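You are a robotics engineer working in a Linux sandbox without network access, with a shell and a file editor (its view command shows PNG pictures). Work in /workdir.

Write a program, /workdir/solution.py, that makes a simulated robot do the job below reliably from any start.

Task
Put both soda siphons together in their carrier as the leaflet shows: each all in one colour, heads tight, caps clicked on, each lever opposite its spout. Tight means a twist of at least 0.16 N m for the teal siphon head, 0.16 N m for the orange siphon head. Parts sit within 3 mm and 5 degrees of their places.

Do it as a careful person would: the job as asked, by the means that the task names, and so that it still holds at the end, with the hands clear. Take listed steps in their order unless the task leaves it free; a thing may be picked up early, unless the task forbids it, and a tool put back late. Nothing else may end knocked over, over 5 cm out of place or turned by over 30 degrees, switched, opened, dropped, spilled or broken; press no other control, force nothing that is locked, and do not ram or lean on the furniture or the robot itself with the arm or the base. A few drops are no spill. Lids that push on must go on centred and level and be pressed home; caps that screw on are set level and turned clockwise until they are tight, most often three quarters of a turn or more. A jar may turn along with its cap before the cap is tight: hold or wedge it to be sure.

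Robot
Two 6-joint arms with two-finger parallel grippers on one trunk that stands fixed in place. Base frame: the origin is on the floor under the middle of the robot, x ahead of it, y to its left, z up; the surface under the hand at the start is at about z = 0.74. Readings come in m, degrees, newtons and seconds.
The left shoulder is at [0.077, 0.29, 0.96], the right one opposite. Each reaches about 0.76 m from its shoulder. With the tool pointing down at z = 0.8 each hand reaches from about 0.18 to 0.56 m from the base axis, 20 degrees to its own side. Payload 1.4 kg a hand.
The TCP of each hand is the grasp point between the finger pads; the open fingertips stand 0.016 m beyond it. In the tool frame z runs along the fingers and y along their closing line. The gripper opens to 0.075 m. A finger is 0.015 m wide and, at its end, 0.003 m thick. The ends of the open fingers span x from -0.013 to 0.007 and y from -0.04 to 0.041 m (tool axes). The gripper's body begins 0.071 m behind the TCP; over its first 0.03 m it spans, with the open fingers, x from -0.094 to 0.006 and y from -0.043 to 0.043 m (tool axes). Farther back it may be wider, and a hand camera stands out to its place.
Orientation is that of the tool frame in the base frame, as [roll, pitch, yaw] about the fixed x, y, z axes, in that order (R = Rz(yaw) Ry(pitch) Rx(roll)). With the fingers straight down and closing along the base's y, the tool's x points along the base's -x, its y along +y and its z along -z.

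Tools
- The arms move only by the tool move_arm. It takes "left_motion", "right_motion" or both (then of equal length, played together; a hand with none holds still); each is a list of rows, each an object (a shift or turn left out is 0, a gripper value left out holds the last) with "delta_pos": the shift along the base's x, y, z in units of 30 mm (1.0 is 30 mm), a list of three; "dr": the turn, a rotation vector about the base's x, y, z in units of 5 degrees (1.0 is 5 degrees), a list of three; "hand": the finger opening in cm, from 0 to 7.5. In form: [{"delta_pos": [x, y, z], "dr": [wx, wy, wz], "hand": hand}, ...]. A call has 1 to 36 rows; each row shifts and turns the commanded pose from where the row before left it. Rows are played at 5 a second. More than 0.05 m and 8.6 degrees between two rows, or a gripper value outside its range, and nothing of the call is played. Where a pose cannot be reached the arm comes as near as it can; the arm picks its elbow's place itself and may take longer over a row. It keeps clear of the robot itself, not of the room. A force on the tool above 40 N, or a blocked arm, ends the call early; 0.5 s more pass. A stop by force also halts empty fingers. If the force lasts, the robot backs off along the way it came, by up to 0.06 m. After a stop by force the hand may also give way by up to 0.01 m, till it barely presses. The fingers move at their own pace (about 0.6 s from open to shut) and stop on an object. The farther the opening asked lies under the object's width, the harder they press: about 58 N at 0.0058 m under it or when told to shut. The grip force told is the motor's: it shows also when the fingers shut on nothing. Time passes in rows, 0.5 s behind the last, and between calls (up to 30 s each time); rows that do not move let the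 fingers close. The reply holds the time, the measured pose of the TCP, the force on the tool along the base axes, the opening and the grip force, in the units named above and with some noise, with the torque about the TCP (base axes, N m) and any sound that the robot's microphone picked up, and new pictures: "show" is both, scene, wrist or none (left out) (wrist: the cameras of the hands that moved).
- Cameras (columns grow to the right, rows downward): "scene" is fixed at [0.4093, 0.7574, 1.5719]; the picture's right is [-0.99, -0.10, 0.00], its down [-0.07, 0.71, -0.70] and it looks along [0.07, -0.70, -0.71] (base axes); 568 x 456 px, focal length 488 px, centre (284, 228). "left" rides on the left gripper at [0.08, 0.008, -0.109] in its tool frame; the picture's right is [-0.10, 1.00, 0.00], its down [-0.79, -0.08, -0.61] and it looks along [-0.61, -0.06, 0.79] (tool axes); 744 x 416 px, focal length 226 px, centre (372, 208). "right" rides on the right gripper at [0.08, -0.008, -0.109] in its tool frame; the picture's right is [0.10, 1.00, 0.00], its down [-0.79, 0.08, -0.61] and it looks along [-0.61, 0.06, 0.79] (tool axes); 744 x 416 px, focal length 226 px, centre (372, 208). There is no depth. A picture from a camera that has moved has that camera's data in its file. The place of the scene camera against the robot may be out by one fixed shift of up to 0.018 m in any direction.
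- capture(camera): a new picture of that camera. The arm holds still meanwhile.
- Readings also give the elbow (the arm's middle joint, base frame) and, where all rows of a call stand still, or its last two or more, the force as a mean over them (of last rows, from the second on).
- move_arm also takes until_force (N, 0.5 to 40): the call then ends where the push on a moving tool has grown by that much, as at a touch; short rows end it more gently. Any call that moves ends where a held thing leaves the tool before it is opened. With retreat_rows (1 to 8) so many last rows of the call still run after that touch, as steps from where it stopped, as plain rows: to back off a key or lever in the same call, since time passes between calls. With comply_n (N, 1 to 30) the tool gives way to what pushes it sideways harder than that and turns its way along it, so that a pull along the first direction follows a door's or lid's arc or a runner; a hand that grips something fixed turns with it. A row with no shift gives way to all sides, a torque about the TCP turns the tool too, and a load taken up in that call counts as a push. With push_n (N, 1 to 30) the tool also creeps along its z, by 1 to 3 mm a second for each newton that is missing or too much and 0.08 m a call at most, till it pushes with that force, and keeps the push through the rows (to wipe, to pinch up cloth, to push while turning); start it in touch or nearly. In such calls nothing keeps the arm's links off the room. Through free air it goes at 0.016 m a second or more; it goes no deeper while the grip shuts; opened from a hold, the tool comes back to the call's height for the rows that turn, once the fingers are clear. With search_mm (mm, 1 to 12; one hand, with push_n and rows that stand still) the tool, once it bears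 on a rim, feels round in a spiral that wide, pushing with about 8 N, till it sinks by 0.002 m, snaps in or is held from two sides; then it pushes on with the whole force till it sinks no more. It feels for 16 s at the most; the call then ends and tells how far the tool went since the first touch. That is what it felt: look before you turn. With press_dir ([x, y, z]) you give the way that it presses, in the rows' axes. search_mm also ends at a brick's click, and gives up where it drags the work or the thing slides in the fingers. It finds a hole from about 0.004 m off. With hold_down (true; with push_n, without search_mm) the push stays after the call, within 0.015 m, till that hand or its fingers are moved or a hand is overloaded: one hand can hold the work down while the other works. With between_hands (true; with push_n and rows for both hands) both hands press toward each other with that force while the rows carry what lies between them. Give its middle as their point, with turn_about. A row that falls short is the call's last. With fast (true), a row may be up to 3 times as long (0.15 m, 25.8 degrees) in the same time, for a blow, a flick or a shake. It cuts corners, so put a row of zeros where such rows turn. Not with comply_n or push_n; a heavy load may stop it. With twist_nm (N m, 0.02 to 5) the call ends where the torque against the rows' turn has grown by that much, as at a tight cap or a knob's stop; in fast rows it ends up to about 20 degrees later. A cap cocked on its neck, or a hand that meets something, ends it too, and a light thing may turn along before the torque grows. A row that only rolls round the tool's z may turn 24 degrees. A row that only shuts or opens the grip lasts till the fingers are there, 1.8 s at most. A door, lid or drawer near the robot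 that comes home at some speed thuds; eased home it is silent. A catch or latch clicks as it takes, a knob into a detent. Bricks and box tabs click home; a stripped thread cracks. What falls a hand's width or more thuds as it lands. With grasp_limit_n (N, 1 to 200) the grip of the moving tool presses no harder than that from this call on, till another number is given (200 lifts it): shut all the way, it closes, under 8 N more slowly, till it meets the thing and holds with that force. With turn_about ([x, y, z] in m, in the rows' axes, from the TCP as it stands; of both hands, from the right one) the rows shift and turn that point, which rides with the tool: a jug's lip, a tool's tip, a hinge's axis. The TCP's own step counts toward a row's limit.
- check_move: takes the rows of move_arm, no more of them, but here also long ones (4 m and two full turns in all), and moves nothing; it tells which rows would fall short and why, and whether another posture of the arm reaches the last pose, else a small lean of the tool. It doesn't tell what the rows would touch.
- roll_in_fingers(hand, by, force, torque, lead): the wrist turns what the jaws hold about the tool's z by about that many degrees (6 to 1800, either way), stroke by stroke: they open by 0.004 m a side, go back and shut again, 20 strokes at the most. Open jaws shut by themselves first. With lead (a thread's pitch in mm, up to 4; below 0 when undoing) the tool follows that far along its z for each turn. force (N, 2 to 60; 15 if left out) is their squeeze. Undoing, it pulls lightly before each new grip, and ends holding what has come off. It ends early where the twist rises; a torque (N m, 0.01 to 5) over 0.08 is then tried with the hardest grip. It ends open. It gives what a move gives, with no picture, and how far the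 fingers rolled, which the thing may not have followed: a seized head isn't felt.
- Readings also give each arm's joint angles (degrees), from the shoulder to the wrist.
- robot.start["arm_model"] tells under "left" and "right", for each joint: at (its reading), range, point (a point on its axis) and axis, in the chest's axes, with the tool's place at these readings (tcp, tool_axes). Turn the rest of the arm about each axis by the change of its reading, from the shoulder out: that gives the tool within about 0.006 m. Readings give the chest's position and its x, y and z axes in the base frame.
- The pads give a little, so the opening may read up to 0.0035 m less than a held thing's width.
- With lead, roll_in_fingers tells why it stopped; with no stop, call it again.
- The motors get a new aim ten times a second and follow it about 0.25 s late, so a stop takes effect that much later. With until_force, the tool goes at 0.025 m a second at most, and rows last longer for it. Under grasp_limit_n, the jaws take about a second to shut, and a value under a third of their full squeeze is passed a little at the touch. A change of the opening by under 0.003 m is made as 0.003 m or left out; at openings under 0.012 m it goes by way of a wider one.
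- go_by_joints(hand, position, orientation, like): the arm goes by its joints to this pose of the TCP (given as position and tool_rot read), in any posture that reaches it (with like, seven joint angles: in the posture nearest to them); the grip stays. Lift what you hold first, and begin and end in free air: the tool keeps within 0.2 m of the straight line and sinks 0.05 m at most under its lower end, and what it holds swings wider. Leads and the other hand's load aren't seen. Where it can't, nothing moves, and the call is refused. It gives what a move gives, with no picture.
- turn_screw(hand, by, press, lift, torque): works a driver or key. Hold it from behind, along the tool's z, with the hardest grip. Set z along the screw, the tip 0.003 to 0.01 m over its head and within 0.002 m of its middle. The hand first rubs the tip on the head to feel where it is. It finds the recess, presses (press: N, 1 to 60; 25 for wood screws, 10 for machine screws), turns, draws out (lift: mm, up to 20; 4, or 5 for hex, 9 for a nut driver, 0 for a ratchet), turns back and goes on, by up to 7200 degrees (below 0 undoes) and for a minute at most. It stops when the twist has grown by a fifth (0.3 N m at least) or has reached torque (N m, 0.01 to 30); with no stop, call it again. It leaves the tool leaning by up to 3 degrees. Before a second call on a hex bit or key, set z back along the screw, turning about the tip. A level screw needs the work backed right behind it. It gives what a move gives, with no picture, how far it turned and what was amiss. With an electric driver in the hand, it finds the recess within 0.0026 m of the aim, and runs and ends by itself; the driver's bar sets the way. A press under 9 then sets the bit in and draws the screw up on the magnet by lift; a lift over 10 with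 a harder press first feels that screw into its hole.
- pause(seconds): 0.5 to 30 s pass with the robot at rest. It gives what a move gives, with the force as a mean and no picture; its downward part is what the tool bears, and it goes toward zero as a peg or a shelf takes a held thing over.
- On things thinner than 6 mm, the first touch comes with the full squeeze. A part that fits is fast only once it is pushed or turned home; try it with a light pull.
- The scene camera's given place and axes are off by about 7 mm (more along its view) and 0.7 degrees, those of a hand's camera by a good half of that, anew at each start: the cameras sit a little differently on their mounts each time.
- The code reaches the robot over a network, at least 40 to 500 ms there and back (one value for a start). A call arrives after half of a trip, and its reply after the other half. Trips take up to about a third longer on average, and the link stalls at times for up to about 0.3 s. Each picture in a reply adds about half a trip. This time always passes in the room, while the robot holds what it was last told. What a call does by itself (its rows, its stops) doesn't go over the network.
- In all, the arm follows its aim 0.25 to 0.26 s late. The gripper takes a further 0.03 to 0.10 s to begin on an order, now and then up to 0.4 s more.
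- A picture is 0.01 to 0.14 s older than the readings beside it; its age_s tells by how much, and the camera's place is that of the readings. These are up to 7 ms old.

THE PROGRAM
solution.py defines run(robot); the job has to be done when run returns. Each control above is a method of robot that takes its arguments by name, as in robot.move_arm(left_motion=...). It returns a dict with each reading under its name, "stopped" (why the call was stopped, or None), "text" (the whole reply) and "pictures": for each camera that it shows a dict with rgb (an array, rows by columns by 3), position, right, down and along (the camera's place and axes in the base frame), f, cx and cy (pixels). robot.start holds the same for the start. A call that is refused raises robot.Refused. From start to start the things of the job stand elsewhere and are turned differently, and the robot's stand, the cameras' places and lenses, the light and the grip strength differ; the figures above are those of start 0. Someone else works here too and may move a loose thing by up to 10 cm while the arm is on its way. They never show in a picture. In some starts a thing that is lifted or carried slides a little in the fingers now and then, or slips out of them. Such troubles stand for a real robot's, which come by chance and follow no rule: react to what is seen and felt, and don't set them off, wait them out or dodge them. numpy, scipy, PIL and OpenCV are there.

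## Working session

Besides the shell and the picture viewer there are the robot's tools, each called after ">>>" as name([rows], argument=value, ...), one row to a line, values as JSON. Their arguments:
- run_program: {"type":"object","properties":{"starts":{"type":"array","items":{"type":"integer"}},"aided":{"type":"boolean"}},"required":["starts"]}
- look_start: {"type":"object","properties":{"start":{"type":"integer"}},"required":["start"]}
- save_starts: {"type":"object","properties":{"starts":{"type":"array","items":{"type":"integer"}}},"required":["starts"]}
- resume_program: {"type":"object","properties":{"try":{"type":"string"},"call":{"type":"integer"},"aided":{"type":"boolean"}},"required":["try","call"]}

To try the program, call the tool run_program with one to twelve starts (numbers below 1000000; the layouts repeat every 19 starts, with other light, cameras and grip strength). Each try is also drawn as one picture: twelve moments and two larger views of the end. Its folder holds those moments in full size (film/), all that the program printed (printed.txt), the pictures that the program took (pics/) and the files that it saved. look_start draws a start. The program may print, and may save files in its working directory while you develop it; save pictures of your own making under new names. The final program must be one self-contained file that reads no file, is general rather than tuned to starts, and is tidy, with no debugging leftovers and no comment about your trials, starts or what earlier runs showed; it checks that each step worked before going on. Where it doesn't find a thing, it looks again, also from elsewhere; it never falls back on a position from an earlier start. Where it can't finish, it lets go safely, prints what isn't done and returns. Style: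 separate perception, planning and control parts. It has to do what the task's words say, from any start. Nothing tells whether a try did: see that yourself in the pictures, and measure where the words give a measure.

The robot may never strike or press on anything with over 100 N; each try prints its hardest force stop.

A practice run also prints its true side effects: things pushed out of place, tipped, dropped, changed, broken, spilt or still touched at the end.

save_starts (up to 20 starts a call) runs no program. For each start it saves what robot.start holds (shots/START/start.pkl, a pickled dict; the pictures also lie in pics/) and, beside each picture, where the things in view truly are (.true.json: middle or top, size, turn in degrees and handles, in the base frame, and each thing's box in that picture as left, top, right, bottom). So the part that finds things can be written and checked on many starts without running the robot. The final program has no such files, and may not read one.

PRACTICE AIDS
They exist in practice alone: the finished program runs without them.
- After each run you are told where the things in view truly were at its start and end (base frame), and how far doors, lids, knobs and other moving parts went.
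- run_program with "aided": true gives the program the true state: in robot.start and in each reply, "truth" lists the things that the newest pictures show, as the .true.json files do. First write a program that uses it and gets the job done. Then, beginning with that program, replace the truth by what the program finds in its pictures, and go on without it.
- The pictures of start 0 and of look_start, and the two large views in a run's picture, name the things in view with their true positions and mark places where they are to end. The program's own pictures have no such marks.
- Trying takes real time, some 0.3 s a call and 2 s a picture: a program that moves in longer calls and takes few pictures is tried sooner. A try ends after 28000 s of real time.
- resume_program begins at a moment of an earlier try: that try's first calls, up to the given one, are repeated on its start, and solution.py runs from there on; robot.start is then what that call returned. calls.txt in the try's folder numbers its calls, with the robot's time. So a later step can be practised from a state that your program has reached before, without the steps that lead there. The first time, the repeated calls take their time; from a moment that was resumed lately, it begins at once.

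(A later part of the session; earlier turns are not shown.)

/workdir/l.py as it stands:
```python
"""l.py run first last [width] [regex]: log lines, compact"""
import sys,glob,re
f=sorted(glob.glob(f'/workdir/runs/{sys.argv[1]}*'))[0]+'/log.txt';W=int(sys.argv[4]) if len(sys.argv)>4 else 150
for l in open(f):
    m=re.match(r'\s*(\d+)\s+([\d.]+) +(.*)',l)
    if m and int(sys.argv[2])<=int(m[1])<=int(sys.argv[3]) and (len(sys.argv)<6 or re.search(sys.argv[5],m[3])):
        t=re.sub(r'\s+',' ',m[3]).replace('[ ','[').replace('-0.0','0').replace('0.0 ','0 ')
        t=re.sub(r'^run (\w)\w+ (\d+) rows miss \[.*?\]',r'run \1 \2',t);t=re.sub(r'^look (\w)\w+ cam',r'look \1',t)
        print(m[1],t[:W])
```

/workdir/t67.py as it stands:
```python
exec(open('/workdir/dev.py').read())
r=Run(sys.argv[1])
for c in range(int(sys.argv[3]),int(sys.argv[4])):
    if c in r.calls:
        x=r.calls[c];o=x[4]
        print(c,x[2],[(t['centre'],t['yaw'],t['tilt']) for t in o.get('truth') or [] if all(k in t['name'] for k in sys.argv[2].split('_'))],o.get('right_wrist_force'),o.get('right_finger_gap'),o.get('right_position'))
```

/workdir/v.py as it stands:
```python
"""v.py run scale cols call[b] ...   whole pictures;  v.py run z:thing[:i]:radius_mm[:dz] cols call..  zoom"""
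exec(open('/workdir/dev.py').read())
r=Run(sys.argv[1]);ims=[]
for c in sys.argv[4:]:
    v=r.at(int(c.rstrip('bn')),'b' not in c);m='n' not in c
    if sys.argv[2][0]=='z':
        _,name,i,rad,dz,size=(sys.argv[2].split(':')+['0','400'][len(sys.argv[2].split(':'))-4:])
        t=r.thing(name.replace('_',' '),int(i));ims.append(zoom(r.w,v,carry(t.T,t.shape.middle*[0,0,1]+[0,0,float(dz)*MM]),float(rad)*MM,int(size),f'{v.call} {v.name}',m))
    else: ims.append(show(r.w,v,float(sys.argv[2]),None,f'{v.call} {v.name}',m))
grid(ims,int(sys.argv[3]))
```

```bash
cd /workdir && cat src/plan.py
```

```text
# ======================================================================================
# Planning: free space
# ======================================================================================

PARKED = np.array([0, -20, 105, 55, 0, 0]) * DEG


def balls(points, radius):
    return np.column_stack([points, np.full(len(points), radius)])


# The arm as balls (middle, radius); parts far from the fingertips are given some room to spare.
LINK_BALLS = [(joint, balls(np.linspace(a, b, 2 + int(norm(np.subtract(b, a)) / 35)) * MM, (radius + 8) * MM))
              for joint, a, b, radius in RODS]
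BODY_BALLS = np.vstack([balls(thin_out(np.minimum(PALM.skin, (9, 9, -0.071)), 0.018), 9 * MM), balls(thin_out(CAMERA_BODY.skin, 0.009), 3 * MM)])
FINGER_SKIN = FINGERS[1].skin
FINGER_BALLS = np.vstack([balls(thin_out(FINGER_SKIN[FINGER_SKIN[:, 2] > -0.015], 0.004), 0),
                          balls(thin_out(FINGER_SKIN[FINGER_SKIN[:, 2] <= -0.015], 0.012), 3 * MM)])


def hand_balls(gap):
    """The hand's balls at one gap of its fingers, or at each of many."""
    finger = FINGER_BALLS + np.multiply.outer(gap, [(0, 0.5, 0, 0)])
    return np.concatenate([np.broadcast_to(BODY_BALLS, np.shape(gap) + BODY_BALLS.shape), finger, finger * (1, -1, 1, 1)], -2)


def room_distance(points):
    """The distance to the table and the robot's own stand."""
    x, y, z = np.moveaxis(points, -1, 0)
    stand = np.max([x - 0.17, abs(y) - 0.45, z - 0.885], 0)
    return np.min([z - TABLE, stand, np.hypot(x + 0.07, y) - 0.06], 0)


def obstacles_for(world, hand, but=()):
    """The wall and the things that a hand doesn't carry, as (shape, pose, margin)."""
    return [(WALL, shift(y=world.table_edge), 0)] + [(thing.shape, thing.T, 0.01 if thing is world.leaflet else 0)
                                                     for thing in world.known() if thing not in but and not thing.rides_on(hand)]


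def clearance(hand, readings, gap, obstacles, load=None):
    """How far the arm and its load keep from everything at each of these readings, up to 4 cm."""
    frames, groups = hand.frames(readings), [*LINK_BALLS, (6, hand_balls(gap))]
    if load is not None:
        groups.append((6, balls(carry(inverse(hand.T) @ load.T, thin_out(load.shape.skin, 0.008)), 0)))
    points = np.hstack([carry(frames[:, joint], own[..., :3]) for joint, own in groups])
    radii = np.hstack([own[..., 3] + np.zeros((len(frames), 1)) for _, own in groups])
    gaps = np.minimum(room_distance(points) - radii, 0.04)
    for shape, T, margin in obstacles:
        offsets = points - carry(T, shape.middle)
        near = np.einsum('...i,...i', offsets, offsets) < (shape.radius + margin + radii + gaps) ** 2
        if near.any():
            gaps[near] = np.minimum(gaps[near], shape.distance(carry(inverse(T), points[near])) - radii[near] - margin)
    return gaps.min(1)


def ramp(room, ample):
    """A cost that is 0 where there is ample room, and 1 where there is none."""
    return np.maximum(1 - room / ample, 0) ** 2


def strain(readings, margin=3 * DEG):
    """How awkward postures are; infinite out of reach."""
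    room = np.nan_to_num(np.minimum(readings - JOINT_LOW, JOINT_HIGH - readings), nan=0.0)
    cost = (2 * ramp(room, 25 * DEG) + 8 * ramp(room, 9 * DEG)).sum(-1) + (readings[..., 4] / (80 * DEG)) ** 2 + 9 * ramp(room[..., 4], 33 * DEG)
    return np.where(room.min(-1) > margin, cost, np.inf)


def span(a, b):
    """About how far the hand travels between two postures."""
    return norm((b - a) * (0.55, 0.55, 0.45, 0.27, 0.22, 0.12), axis=-1)


def find_route(world, hand, goal, gap):
    """Postures that lead from the present one to the goal by free straight lines, or None."""
    obstacles, load = obstacles_for(world, hand) + world.other(hand).bodies(), world.load_of(hand)
    ends = np.array([hand.reading, goal])
    at_ends = clearance(hand, ends, gap, obstacles, load)
    if clearance(hand, ends[1:], gap, world.other(hand).bodies())[0] < 0:
        return None

    def free(a, b, ample):
        path = np.linspace(a, b, 2 + int(span(a, b) / 0.012))
        need = np.minimum((at_ends[:, None] - 2 * MM + 8 * ample * span(ends[:, None], path)).min(0), ample)
        return (clearance(hand, path, gap, obstacles, load) >= need).all()

    tools = hand.frames(ends)[:, 6]
    inward = unit((hand.foot.T[:3, 3] - tools[:, :3, 3]) * (1, 1, 0))
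    nodes = np.vstack([ends, *(hand.readings_for(pose(back * inward + up * UP) @ tools)
                               for up in (0.04, 0.1, 0.18) for back in (0, 0.08, 0.18)),
                       *(ends - (0, lift * DEG, 0, 0, 0, 0) for lift in (12, 30))])
    centres = np.vstack([ends, (ends.mean(0) + PARKED) / 2])
    for extra, ample in ((0, 0.025), (25, 0.025), (10, 0.012)):
        nodes = np.vstack([nodes, world.chance.normal(np.repeat(centres, extra, 0), 18 * DEG)])
        nodes = np.vstack([ends, nodes[2:][np.isfinite(strain(nodes[2:]))]])
        lengths, checked = span(nodes[:, None], nodes) + 0.05, set()
        while True:
            distances, before = dijkstra(lengths, indices=1, return_predecessors=True)
            if np.isinf(distances[0]):
                break
            chain = [0]
            while chain[-1] != 1:
                chain.append(before[chain[-1]])
            blocked = next((pair for pair in zip(chain, chain[1:])
                            if pair not in checked and (checked.add(pair) or not free(*nodes[list(pair)], ample))), None)
            if blocked is None:
                return nodes[chain[1:]]
            lengths[blocked] = lengths[blocked[::-1]] = np.inf
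    return None


def parking_posture(world, hand):
    """A posture drawn back from the work, and turned outward as far as the wall leaves room."""
    postures = PARKED + np.outer(np.arange(30, -6, -5) * DEG * np.sign(FEET[hand.side][1]), np.eye(6)[0])
    return postures[np.argmax(np.minimum(clearance(hand, postures, 0.075, obstacles_for(world, hand)), 0.022))]


def find_viewpoint(world, hand, points, across=None, also_clear=(), nearest=0.19, least_drop=0.0, varied=False):
    """A posture from which the hand's camera has the points in plain sight, best square to the direction `across`.

    If `varied`, it isn't always the same one.
    """
    target, mount = points.mean(0), inverse(hand.T) @ hand.camera.T
    bearing, drop, distance, aside = np.array(list(itertools.product(
        np.arange(-120, 121, 12) * DEG, np.array([15, 27, 40, 55, 70]) * DEG, nearest * np.array([1, 1.25, 1.6, 2.1]),
        np.array([-30, 0, 30]) * DEG))).T
    sights = np.column_stack([np.cos(bearing) * np.cos(drop), np.sin(bearing) * np.cos(drop), -np.sin(drop)])
    tools = tool_pose(target - distance[:, None] * sights, bearing + aside, 75 * DEG - drop) @ pose(-mount[:3, 3])
    readings = hand.readings_for(tools)
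    costs = strain(readings) / 2 + 2 * distance / nearest + span(hand.reading, readings) + abs(aside) / 2 + drop
    costs += 12 * np.maximum(least_drop - drop, 0) + varied * world.chance.normal(0, 0.7, len(costs))
    if across is not None:
        costs += 6 * (sights @ across) ** 2
    bodies = obstacles_for(world, hand) + world.other(hand).bodies()
    opaque = [(shape, T, margin) for shape, T, margin in bodies if shape.distance(carry(inverse(T), points)).min() > 3 * MM]
    for k in np.argsort(costs)[:min(300, np.isfinite(costs).sum())]:
        eye = (tools[k] @ mount)[:3, 3]
        hidden = np.any([shape.hides(carry(inverse(T), points), carry(inverse(T), eye), margin) for shape, T, margin in opaque], 0)
        if hidden.mean() < 0.3 and clearance(hand, readings[[k]], hand.gap, bodies + list(also_clear))[0] > 0.02:
            return readings[k]
    return None


# ======================================================================================
# Planning: grasps, and places to take hold anew
# ======================================================================================

# Bands to grip, the better one first: the heights that the fingers keep between, the width, and
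# the z on the pads at which the part's axis passes (all in mm).
BANDS = {'bottle': [(118, 137, 31.6, 3)], 'seal': [(7.5, 15, 27, 10)], 'tube': [(131, 142, 18, 9), (95, 126, 8, 12)],
         'head': [(38, 47, 33.2, 9), (6, 29, 41.4, 6), (49, 55.5, 25.2, 10)], 'pin': [(21, 32, 15.6, 10), (3, 19, 11.6, 10)],
         'cap': [(4, 22, 33, 6), (2, 15, 33, 10)]}
SPINS, LEANS = np.arange(0, 360, 15) * DEG, np.arange(-180, 180, 7.5) * DEG
FLATS = SPINS[1::2]  # a cap has twelve flats; held by its corners, it may roll between the fingers
OPENING, PINCH_OPENING, PINCH_RISE = 0.016, 0.011, 0.04


@functools.cache
def grasps_of(kind):
    """The ways to hold a kind of part: the tool's poses in the part's frame, the widths, the costs, and which are firm."""
    shape, grasps = part_shape(kind, ''), []
    spins = SPINS[:1 if kind in ROUND else None]
    firm = np.isin(spins, FLATS) | (kind != 'cap')
    tip = np.array([(FINGER_NEAR, 0, 16), (-4.4, 0, 16), (-9.7, 0, 12), (-16, 0, 3)]) * MM
    for (rank, band), lean in itertools.product(enumerate(BANDS[kind]), LEANS):
        low, high, width, depth = np.multiply(band, MM)
        G = tool_pose((0, 0, 0), 0, lean) @ shift(MM, 0, -depth)
        heights = carry(G, tip)[:, 2]
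        G = shift(z=low - heights.min() if abs(lean) < 91 * DEG else high - heights.max()) @ G
        axis = np.outer(np.arange(low, high, MM / 2), UP)
        touch = (FINGERS[1].distance(carry(inverse(G), axis) + (0, MM, 0)) < 0).sum() * MM / 2
        spun = turn('z', spins) @ G
        hand = np.vstack([hand_balls(width + 0.004), hand_balls(width + OPENING)[len(BODY_BALLS):]])
        gaps = (shape.distance(carry(spun, hand[:, :3])) - hand[:, 3]).min(1)
        metal = np.min([solid.distance(carry(spun, hand[:, :3])).min(1) for solid in shape.solids[1:]] + [np.ones(len(spun))], 0)
        if touch > 3.5 * MM:
            costs = 0.5 * rank + 3 * MM / touch + ramp(metal, 0.008) + ~firm
            grasps += itertools.compress(zip(spun, itertools.repeat(width), costs, firm), gaps > 1.2 * MM)
    return [np.array(column) for column in zip(*grasps)]


@functools.cache
def surface_of(kind):
    """Spots that lie close together all over a kind of part."""
    shape = part_shape(kind, '')
    cell = min(shape.radius / 22, 2 * MM)
    grid = np.stack(np.meshgrid(*map(np.arange, shape.skin.min(0) - cell, shape.skin.max(0) + cell, [cell] * 3)), -1).reshape(-1, 3)
    spots = grid[abs(shape.distance(grid) - cell / 2) < cell / 2]
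    normals = unit(np.column_stack([shape.distance(spots + step) - shape.distance(spots - step) for step in np.eye(3) * MM]))
    return spots - normals * shape.distance(spots)[:, None]


def pinches(part, tools):
    """Where fingers meet a part if they shut from these poses: both spots, and how far from square the forces are there.

    That is told from how much sooner fingers that are a little bigger meet it than smaller ones.
    """
    spots = surface_of(part.kind)
    x, y, z = np.moveaxis(carry(inverse(tools) @ part.T, spots) / MM, -1, 0).astype(np.float32)
    off_pad = np.max([x - FINGER_NEAR, np.interp(z, *np.array(FINGER)[::-1, :2].T) - x, z - FINGER[0][0]], 0).astype(np.float32)
    reaches = np.array([y, -y]) - 3 * np.maximum(off_pad - np.float32([1, -0.5, -2, -3.5]).reshape(-1, 1, 1, 1), 0) ** 2
    meetings = reaches.max(3)
    weights = np.exp(np.maximum(reaches[1] - meetings[1, ..., None], -9) / 0.3)
    a, b = carry(part.T, weights @ spots / weights.sum(2, keepdims=True))
    offline = np.arccos((unit(a - b) * tools[:, :3, 1]).sum(1).clip(-1, 1))
    return a, b, np.hypot(np.arctan((meetings[:2] - meetings[2:]).max(1) / 3), offline)


def free_spots(world, part):
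    """Places on the table, within easy reach, with room for a part and a hand around it."""
    spots = np.array(list(itertools.product(np.arange(0.3, 0.53, 0.025), np.arange(max(-0.5, world.table_edge + 0.12), 0.45, 0.025),
                                             [TABLE + 0.01])))
    room = np.min([thing.shape.distance(carry(inverse(thing.T), spots)) for thing in world.known() if thing is not part], 0)
    chosen = []
    for k in np.argsort(-np.minimum(room, 0.12) + 0.01 * abs(spots[:, 1])):
        if room[k] > part.shape.radius / 2 + 0.035 and all(norm(spots[k] - other) > 0.07 for other in chosen):
            chosen.append(spots[k])
    return chosen[:12]


def table_poses(world, part):
    """For each free spot and way to rest there, the poses of the part that look alike."""
    rests = []
    for lean, spins in RESTS[part.kind]:
        if lean == 0 or part.kind in ('head', 'tube') or part.upset and part.T[2, 2] < math.cos(lean * DEG) + 0.5:
            yaws = SPINS[:1] if lean == 0 and part.kind in ROUND else SPINS[::2]
            rests += [turn('z', yaw) @ resting(part.shape, lean, spin) for spin in spins or [0] for yaw in yaws]
    return [shift(*spot[:2]) @ rest @ alike(part) for spot in free_spots(world, part) for rest in rests]


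def alike(part):
    return turn('z', SPINS[:None if part.kind in ROUND else 1])


def in_the_way(world, hand, part):
    """What a hand has to keep clear of when it takes a part or puts it down, with the other arm drawn back."""
    other = world.other(hand)
    return obstacles_for(world, hand, [part]) + [(shape, T, margin + 0.02) for shape, T, margin in other.bodies(parking_posture(world, other))]


class Leg:
    """One hand at one place of a part: the part's pose, the tool's pose on it, and the width there."""

    def __init__(self, hand, place, grasp, width, rise, at_goal=False, firm=False, makeshift=False):
        self.hand, self.place, self.grasp, self.width, self.rise = hand, place, grasp, width, rise
        self.at_goal, self.firm, self.makeshift = at_goal, firm, makeshift
        self.gap = width + (PINCH_OPENING if makeshift else OPENING)

    @property
    def tool(self):
        return self.place @ self.grasp

    def crowding(self, part, obstacles, least=2 * MM):
        """A cost for how near the hand comes to things on its way down and up, and its fingers to spouts and levers."""
        readings = self.hand.readings_for(shift(z=np.linspace(0.004, self.rise, 5)) @ self.tool)
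        obstacles = [*obstacles, (part.shape, self.place, -MM if self.makeshift else -3 * MM)]
        room = min(clearance(self.hand, readings, self.gap, obstacles))
        metal = [carry(T, solid.skin) for shape, T, _ in obstacles for solid in shape.solids
                 if solid.colour == 'steel' and norm(T[:3, 3] - self.tool[:3, 3]) < 0.16]
        if metal and room > least:
            tools = shift(z=np.arange(0, self.rise, 3 * MM)) @ self.tool
            room = min(room, *(finger.distance(carry(inverse(tools @ shift(y=sign * self.gap / 2)), np.vstack(metal))).min() - MM
                               for sign, finger in FINGERS.items()))
        return 3 * ramp(room, 0.008) if room > least else math.inf


def awkwardness(hand, tools, rises, margin=3 * DEG):
    """The mean strain at tool poses and so high above them."""
    costs = strain(hand.readings_for(tools), margin)
    near = np.isfinite(costs)
    costs[near] += strain(hand.readings_for(shift(z=np.broadcast_to(rises, len(tools))[near]) @ tools[near]), margin)
    return costs / 2


def rate_pinches(hand, part, tools, obstacles):
    """Centres makeshift grasps on the part; gives them with their widths and costs. Those that won't do cost much, so they can be bettered."""
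    a, b, skews = pinches(part, tools)
    middles, closing = (a + b) / 2, tools[:, :3, 1]
    tools = tools @ shift(y=((middles - tools[:, :3, 3]) * closing).sum(1))
    widths = ((a - b) * closing).sum(1)
    gaps = widths + PINCH_OPENING
    costs = ((skews / (15 * DEG)) ** 4).mean(0) + (norm(middles - part.middle, axis=1) + widths) / part.shape.radius
    rooms = [clearance(hand, np.nan_to_num(hand.readings_for(shift(z=2 * MM) @ tools)), gaps, obstacles)]
    for height in (0.003, 0.01, 0.02):
        fingers = carry(inverse(part.T) @ shift(z=height) @ tools, hand_balls(gaps)[:, len(BODY_BALLS):, :3])
        rooms.append(part.shape.distance(fingers).min(1) + 2 * MM)
    costs += sum(3 * ramp(room, 0.008) + 2 * np.maximum(0.004 - room, 0) / MM for room in rooms) + 4 * (gaps / 0.07) ** 6
    return tools, widths, costs + 3 * closing[:, 2] ** 2 + 0.6 * awkwardness(hand, tools, PINCH_RISE)


def makeshift_leg(world, part, also_clear=()):
    """A way to pinch a part that lies too awkwardly for a proper grasp, or None. The best of many chance tries are varied in rounds."""
    chance, options, pad = world.chance, [], shift(MM, 0, -0.011)
    spots = carry(part.T, surface_of(part.kind))
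    for hand in world.hands.values():
        obstacles = [*in_the_way(world, hand, part), *also_clear]
        bearings, tilts, rolls = chance.uniform((-70, 0, -120), (70, 90, 120), (40000, 3)).T * DEG
        tools = tool_pose(chance.choice(spots, len(tilts)), heading(part.middle - hand.foot.T[:3, 3]) + bearings, tilts, rolls) @ pad
        for kept in (80, 50, 40, 30, 20, 10, 10, 10):
            above = carry(tools, BODY_BALLS[::4, :3])[..., 2].min(1) > TABLE
            tools = tools[above & np.isfinite(awkwardness(hand, tools, PINCH_RISE))][:2400]
            if not len(tools):
                break
            rated = (rate_pinches(hand, part, own, obstacles) for own in np.array_split(tools, 1 + len(tools) // 100))
            tools, widths, costs = map(np.concatenate, zip(*rated))
            best = np.argsort(costs)[:kept]
            legs = [Leg(hand, part.T, inverse(part.T) @ tools[k], widths[k], PINCH_RISE, makeshift=True) for k in best[:3]]
            options += [(cost + leg.crowding(part, obstacles), leg) for cost, leg in zip(costs[best], legs)]
            changes = chance.normal(0, six(1.5 * MM, 3 * DEG), (15, len(best), 6)) * np.linspace(0, 1.5, 15)[:, None, None]
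            tools = np.tile(tools[best], (15, 1, 1)) @ inverse(pad) @ displacement(changes.reshape(-1, 6)) @ pad
    cost, leg = min(options, key=lambda option: option[0], default=(math.inf, None))
    return leg if cost < 90 else None


class Transfer:
    """The ways to bring a part from where it is (station 0) to its goal (station 1), perhaps by stations on the table.

    For `fitting`, the goal must be reached with a firm hold.
    """
    REGRASP = 4.0

    def __init__(self, world, part, goals, rises, tables=(), also_clear=(), fitting=False):
        self.part, self.hands = part, list(world.hands.values())
        self.obstacles = {hand: [*in_the_way(world, hand, part), *also_clear] for hand in self.hands}
        self.grasps, self.widths, grasp_costs, self.firm = grasps_of(part.kind)
        self.held, self.total = None, math.inf
        if part.parent in self.hands:
            self.grasps = np.concatenate([self.grasps, [inverse(part.T) @ part.parent.T]])
            self.widths, self.firm = np.append(self.widths, part.parent.gap), np.append(self.firm, part.firm)
            grasp_costs = np.append(grasp_costs, 0)
            self.held = 2 * (len(self.grasps) - 1) + self.hands.index(part.parent)
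        stations = [(part.T @ alike(part))[:None if self.held is None else 0], goals, *tables]
        self.places, self.stations = np.concatenate(stations), np.repeat(range(len(stations)), [len(own) for own in stations])
        self.rises = np.append(rises, np.full(len(tables), 0.045))[self.stations]

        ups = self.places[:, 2, :3]
        slant, pitch = ups @ self.grasps[:, :3, 1].T, ups @ self.grasps[:, :3, 2].T
        camera_low = self.places[:, 2, 3:] + ups @ carry(self.grasps, (0.09, 0, -0.102)).T
        likely = (abs(slant) < np.where(abs(ups[:, 2:]) < 0.99, 0.75, 0.2)) & (camera_low > TABLE + 0.005) & (self.lowest() > TABLE - 2 * MM)
        likely[:, -1] |= self.held is not None
        likely[self.stations == 1] &= self.firm | (not fitting)
        place, grasp = np.nonzero(likely & (pitch < 0.1))
        costs = grasp_costs[grasp] / 2 + 5 * slant[place, grasp] ** 2 + 0.4 * (1 + pitch[place, grasp])
        strains = np.vstack([np.column_stack([
            awkwardness(hand, self.places[p] @ self.grasps[g], self.rises[p], (4 if self.held is None else 2) * DEG) for hand in self.hands])
            for p, g in np.array_split(np.array([place, grasp]), 1 + len(place) // 20000, axis=1)])
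        costs = costs[:, None] + strains * np.where(self.stations[place, None] == 1, 1.3, 0.8)
        edge, side = np.nonzero(np.isfinite(costs))
        self.place, self.hold, self.cost = place[edge], 2 * grasp[edge] + side, costs[edge, side]
        self.station, self.checked = self.stations[self.place], np.zeros(len(edge), bool)

    def lowest(self):
        """How low the open hand comes at each place with each grasp."""
        levels, level = np.unique(self.places[:, 2].round(5), axis=0, return_inverse=True)
        own = hand_balls(self.widths + OPENING)
        points = carry(self.grasps, own[..., :3])
        return np.array([(points @ row[:3] - own[..., 3]).min(1) + row[3] for row in levels])[level.ravel()]

    def leg(self, edge):
        place, (grasp, side) = self.place[edge], divmod(self.hold[edge], 2)
        return Leg(self.hands[side], self.places[place], self.grasps[grasp], self.widths[grasp], self.rises[place],
                   at_goal=self.station[edge] == 1, firm=self.firm[grasp])

    def check(self, edge):
        leg = self.leg(edge)
        self.cost[edge] += leg.crowding(self.part, self.obstacles[leg.hand], 0 if self.hold[edge] == self.held else 2 * MM)
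        self.checked[edge] = True

    def easiest_take(self):
        """The easiest way to get hold of the part where it is, or None."""
        edges = np.nonzero(self.station == 0)[0]
        while np.isfinite(self.cost[edges]).any():
            edge = edges[self.cost[edges].argmin()]
            if self.checked[edge]:
                return self.leg(edge)
            self.check(edge)
        return None

    def best_leg(self):
        """What to do next on the cheapest way: where to take the part, or where to put it if it is held."""
        while True:
            left = np.full(self.stations.max() + 2, np.inf)
            left[1] = 0
            for _ in range(4):
                putting, onward = self.cost + left[self.station], np.full(2 * len(self.grasps), np.inf)
                np.minimum.at(onward, self.hold, putting)
                taking = np.where(self.hold == self.held, np.inf, self.cost + onward[self.hold] + self.REGRASP)
                np.minimum.at(left, self.station, taking)
            chain, options = [], np.nonzero(self.station == 0 if self.held is None else self.hold == self.held)[0]
            holding = self.held is not None
            while not (chain and self.station[chain[-1]] == 1):
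                totals = (self.cost + left[self.station] if holding else taking)[options]
                if not np.isfinite(totals).any() or len(chain) > 10:
                    return None
                chain.append(options[totals.argmin()])
                if not self.checked[chain[-1]]:
                    ranked = options[np.argsort(totals)[:np.isfinite(totals).sum()]]
                    for edge in ranked[~self.checked[ranked]][:6]:
                        self.check(edge)
                    break
                options = np.nonzero(self.station == self.station[chain[-1]] if holding else self.hold == self.hold[chain[-1]])[0]
                holding = not holding
            else:
                self.total = sum(self.cost[chain])
                return self.leg(chain[0])


def any_take(world, part, also_clear=()):
    """A way to get hold of a part on the table, a proper one if there is one; or None."""
    return (Transfer(world, part, part.T[None], (0.045, 0.045), also_clear=also_clear).easiest_take()
            or makeshift_leg(world, part, also_clear))


def next_leg(world, part, goals, rises):
    """The next leg of a part's way to be fitted; straight to the goal unless that is too awkward."""
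    direct = Transfer(world, part, goals, rises, fitting=True)
    if direct.held is None and direct.easiest_take() is None:
        return None
    leg = direct.best_leg()
    tables = table_poses(world, part) if direct.total > Transfer.REGRASP + 2 else []
    return Transfer(world, part, goals, rises, tables, fitting=True).best_leg() if tables else leg


# ======================================================================================
# Planning: turning a head on its bottle
# ======================================================================================

class Sweep:
    """A hand that grips a head from the side, just above its spout, and swings about its axis between two bearings."""
    LEAN, LOWEST, OPEN = 75 * DEG, 0.041, 0.047

    def __init__(self, head, hand, first=0.0, last=0.0):
        self.head, self.hand, self.first, self.last = head, hand, first, last

    def tool(self, bearing, lift=0.0):
        grasp = tool_pose((0, 0, 0), 0, self.LEAN) @ shift(MM, 0, -0.009)
        height = self.LOWEST + lift - carry(grasp, (FINGER_NEAR * MM, 0, 0.016))[2]
        return pose(self.head.T[:3, 3]) @ turn('z', bearing) @ shift(z=height) @ grasp

    def bearing(self):
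        return heading(self.hand.T[:2, 2])


def find_sweep(world, head):
    """The widest easy swing that either hand can make about a head, or None."""
    bearings, options = np.arange(110, -111, -5) * DEG, []
    for hand in world.hands.values():
        sweep = Sweep(head, hand)
        readings = hand.readings_for(sweep.tool(bearings, -0.004))
        costs = np.maximum(strain(readings), strain(hand.readings_for(sweep.tool(bearings, 0.035))))
        reached = np.isfinite(costs)
        if reached.any():
            room = clearance(hand, readings[reached], Sweep.OPEN, obstacles_for(world, hand, [head]))
            costs[reached] += np.where(room > 0.012, 0, np.inf)
        for first, steps in itertools.product(range(len(bearings)), range(6, 25)):
            if first + steps < len(bearings):
                worst = costs[first:first + steps + 1].max()
                options.append((steps / 24 - 0.2 * worst - 1.5 * max(worst - 0.8, 0), hand, bearings[first], bearings[first + steps]))
    worth, *sweep = max(options, key=lambda option: option[0])
    return Sweep(head, *sweep) if np.isfinite(worth) else None
```

```bash
cd /workdir && python3 l.py 034_start204 883 935 220; python3 t67.py 034_start204 orange_cap 895 920 | cut -c1-200; python3 v.py 034_start204 z:orange_cap:0:55:0:400 4 905 909 912 915
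```

```text
883 look l 0.1mm 0.02deg wcarrier:57/99 tbottle:97/99^1.1 obottle:133/99 bstand:244/98 thead:150/99 ohead:125/99 tcap:99/99^1.6 bpin:40/96
883 shows True
883 confirmed True [-0.1 0.1 0.3 0 0 0.3] [([0.613, 067, 0.957], 0, -90.0, 0.943)]
883 RESPUN teal cap -1.0 now -91.2 False [('bottle', -160.0, 0.752), ('head', -90.0, 0.897), ('cap', -90.0, 0.943)]
883 STEP fit orange cap
884 look s 0.1mm 0.00deg wcarrier:142/97 bstand:52/99 thead:27/99 ocap:44/98
884 watch right
885 run r 19 [-0.7 -0.2 -5.9 0.3 1.0 -0.3]
885 watching True from [-298.71 64.42 252.62]
886 look r 0.4mm 0.04deg wcarrier:129/99 obottle:76/99 ocap:75/99
886 RESPUN orange cap 12.8 now -36.0 False [('bottle', -106.0, 0.752), ('head', -91.0, 0.897), ('cap', -36.0, 0.74)]
886 watch right
887 run r 4 [-0.5 -0.5 -3.4 0.2 0.5 -0.2]
887 watching True from [-305.83 -0.11 253.95]
888 look r 0.4mm 0.07deg wcarrier:272/98 obottle:118/98 ohead:99/97 ocap:81/99
888 RESPUN orange cap 0.1 now -35.9 False [('bottle', -106.0, 0.752), ('head', -91.0, 0.897), ('cap', -36.0, 0.74)]
888 watch right
889 run r 7 [0.2 0.2 -3.4 -0.1 0.4 -0.1]
889 watching True from [-278.9 124.23 253.97]
890 look r 2.6mm 0.19deg wcarrier:208/99^1.5 obottle:224/98^1.5 thead:121/96^1.5 ohead:322/99^1.5 tcap:65/94^1.7 ocap:100/99^1.9 bpin:117/97^1.5
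890 RESPUN orange cap -0.4 now -36.3 False [('bottle', -106.0, 0.752), ('head', -91.0, 0.897), ('cap', -36.0, 0.74)]
890 take_anyhow orange cap
890 take orange cap right lean 55 at [0.75 -0.52 0.74] q [-18. 84. 32. 8. -1. -3.]
893 run r 16 [0.5 0.3 -5.7 0 -0.1 0.1]
894 look r 0.3mm 0.06deg ocap:174/99
894 trim 0 calls [1.1 -0.8 7.2 -0.2 0 -0.2] -> [1.1 -0.8 7.2 -0.2 0 -0.2] True
895 run r 3 [-1.6 0.3 -5.5 0.3 0.5 0.1]
896 look r 0.4mm 0.02deg ocap:135/99
908 trim 12 calls [1.4 -1.0 -6.3 -0.3 -0.5 0.0] -> [0.5 0.3 1.2 0.4 1.5 -0.3] False
909 look r 0.3mm 0.03deg ocap:166/99^1.4
915 trim 6 calls [0.4 -1.5 1.0 0.3 1.6 0.4] -> [1.5 -1.1 0.6 0.8 0 0.3] False
916 fingers (0, 7) 0.0
916 SETBACK the fingers missed the orange cap
916 STEP fit orange cap
916 recover 
918 fingers (np.float64(0.03944431602806335),) 38.9
919 run r 5 [0.5 -0.3 6.3 -0.2 -0.7 0]
919 search orange cap
920 look s 0.2mm 0.01deg wcarrier:299/98 tbottle:28/99 obottle:28/99 bstand:161/99 thead:41/96 ohead:69/96 tcap:50/97 bpin:27/99
921 look l 0.1mm 0.02deg wcarrier:56/99^1.4 tbottle:104/98^1.3 obottle:136/99^1.8 bstand:242/98 thead:151/99^1.4 ohead:128/99^1.8 tcap:129/96^1.4
922 look r 0.0mm 0.00deg 
922 find orange cap ['0.62/0', '0.59/180', '0.54/90', '0.51/90', '0.50/90', '0.47/90'] [0.76 -0.53 0.74]
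922 trial 0.77 [0. 0. 1.]
922 trial 0.27 [0. 0. -1.]
922 trial 0.42 [0.26 0.97 0. ]
922 trial 0.46 [0.5 0.87 0. ]
922 trial 0.47 [-0.26 -0.97 0. ]
922 trial 0.42 [0. 1. 0.]
923 look s 0.2mm 0.04deg wcarrier:296/98^1.1 tbottle:28/99^1.2 obottle:28/99^1.8 bstand:161/99 thead:48/97^1.1 ohead:77/97^1.9 tcap:50/97^1.3 bpin:27/99^2.0
923 watch right
924 run r 9 [-1.1 1.1 -7.2 0.1 0.6 -0.2]
924 watching True from [-271.5 1.7 132.76]
925 look r 0.1mm 0.02deg ocap:116/99
925 RESPUN orange cap 0 now -70.8 False [('bottle', -106.0, 0.752), ('head', -91.0, 0.897), ('cap', -70.0, 0.74)]
925 watch right
926 run r 7 [0.1 3.6 -1.3 -0.1 0.4 0.4]
926 watching True from [-219.12 161.12 137.44]
927 look r 1.0mm 0.17deg ocap:165/99^2.6
927 RESPUN orange cap 0.1 now -70.6 False [('bottle', -106.0, 0.752), ('head', -91.0, 0.897), ('cap', -70.0, 0.74)]
927 watch right
928 run r 7 [-1.8 -1.1 -5.3 0.1 0.6 0.2]
928 watching True from [-266.92 54.72 134.79]
929 look r 0.8mm 0.12deg ocap:117/99^1.9
929 RESPUN orange cap 0.2 now -70.4 False [('bottle', -106.0, 0.752), ('head', -91.0, 0.897), ('cap', -70.0, 0.74)]
929 take_anyhow orange cap
929 SETBACK no hand can get at the orange cap
929 STEP fit orange cap
929 recover 
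930 search orange cap
931 look s 0.1mm 0.01deg wcarrier:296/98 tbottle:28/99 obottle:28/99 bstand:161/99 thead:46/97 ohead:77/96 tcap:50/96 bpin:27/99 MISSED:orange cap
932 look l 0.1mm 0.03deg wcarrier:57/98 tbottle:97/98 obottle:141/99 bstand:243/98 thead:150/99 ohead:127/99 tcap:128/96 bpin:42/96 MISSED:orange cap
933 look r 0.1mm 0.01deg ocap:117/99
934 look s 0.1mm 0.01deg wcarrier:299/98 tbottle:28/99 obottle:28/99 bstand:161/99 thead:46/96 ohead:77/97 tcap:50/96 bpin:27/99
934 watch right
935 run r 11 [1.1 0.6 -2.8 0.1 0.3 -0.1]
935 watching True from [-346.1 75.19 180.1 ]
895 move_arm [([0.761, -0.51, 0.754], -36.0, 0)] [3.1, -1.1, -1.6] 0.0407 [0.7319, -0.5164, 0.7764]
896 capture [([0.761, -0.51, 0.754], -36.0, 0)] None None None
897 move_arm [([0.761, -0.51, 0.754], -36.0, 0)] [-10.0, 3.0, 0.6] 0.0407 [0.7316, -0.5165, 0.771]
898 move_arm [([0.761, -0.51, 0.754], -36.0, 0)] [2.4, 0.2, -0.2] 0.0407 [0.734, -0.518, 0.7749]
899 move_arm [([0.761, -0.51, 0.754], -36.0, 0)] [2.0, -0.7, -1.4] 0.0407 [0.7306, -0.5172, 0.7664]
900 move_arm [([0.761, -0.51, 0.754], -36.0, 0)] [-10.2, 3.7, 1.4] 0.0407 [0.7327, -0.5177, 0.771]
901 move_arm [([0.761, -0.51, 0.754], -36.0, 0)] [7.1, -1.0, -1.6] 0.0407 [0.7329, -0.5169, 0.7713]
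902 move_arm [([0.761, -0.51, 0.754], -36.0, 0)] [-3.2, 0.9, -0.9] 0.0407 [0.7311, -0.5168, 0.7662]
903 move_arm [([0.761, -0.51, 0.754], -36.0, 0)] [7.4, -1.9, -2.0] 0.0407 [0.7324, -0.5171, 0.7665]
904 move_arm [([0.761, -0.51, 0.754], -36.0, 0)] [6.1, -2.5, -1.2] 0.0407 [0.7303, -0.5164, 0.7655]
905 move_arm [([0.761, -0.51, 0.754], -36.0, 0)] [1.4, -1.0, -0.8] 0.0407 [0.7319, -0.5169, 0.7668]
906 move_arm [([0.761, -0.51, 0.754], -36.0, 0)] [12.8, -4.2, 2.8] 0.0407 [0.7303, -0.5167, 0.7632]
907 move_arm [([0.761, -0.51, 0.754], -36.0, 0)] [-3.5, 1.5, 1.2] 0.0407 [0.7316, -0.5164, 0.7674]
908 move_arm [([0.761, -0.51, 0.754], -36.0, 0)] [-8.5, 2.9, 0.8] 0.0407 [0.7325, -0.5174, 0.7688]
909 capture [([0.761, -0.51, 0.754], -36.0, 0)] None None None
910 move_arm [([0.761, -0.51, 0.754], -36.0, 0)] [-9.5, 2.8, 1.5] 0.0407 [0.7333, -0.518, 0.7711]
911 move_arm [([0.761, -0.51, 0.754], -36.0, 0)] [3.5, -1.1, 0.1] 0.0407 [0.7343, -0.5187, 0.7744]
912 move_arm [([0.761, -0.51, 0.754], -36.0, 0)] [-3.0, 0.4, 1.0] 0.0407 [0.7352, -0.5191, 0.772]
913 move_arm [([0.761, -0.51, 0.754], -36.0, 0)] [-8.7, 1.9, 1.6] 0.0407 [0.737, -0.5193, 0.7808]
914 move_arm [([0.761, -0.51, 0.754], -36.0, 0)] [1.9, -0.5, -0.7] 0.0407 [0.7305, -0.5167, 0.7628]
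915 move_arm [([0.761, -0.51, 0.754], -36.0, 0)] [3.9, -0.2, -0.5] 0.0407 [0.7317, -0.517, 0.7691]
916 move_arm [([0.778, -0.52, 0.754], -70.0, 0)] [-0.3, -0.7, 0.1] 0.0 [0.7315, -0.5173, 0.7689]
917 pause [([0.778, -0.52, 0.754], -70.0, 0)] [0.4, 0.2, -0.6] 0.0 [0.7315, -0.5173, 0.7689]
918 move_arm [([0.778, -0.52, 0.754], -70.0, 0)] [0.4, -1.0, -0.3] 0.0389 [0.7315, -0.5173, 0.7689]
919 move_arm [([0.778, -0.52, 0.754], -70.0, 0)] [-10.1, 4.1, 1.5] 0.0389 [0.7322, -0.5172, 0.816]
```

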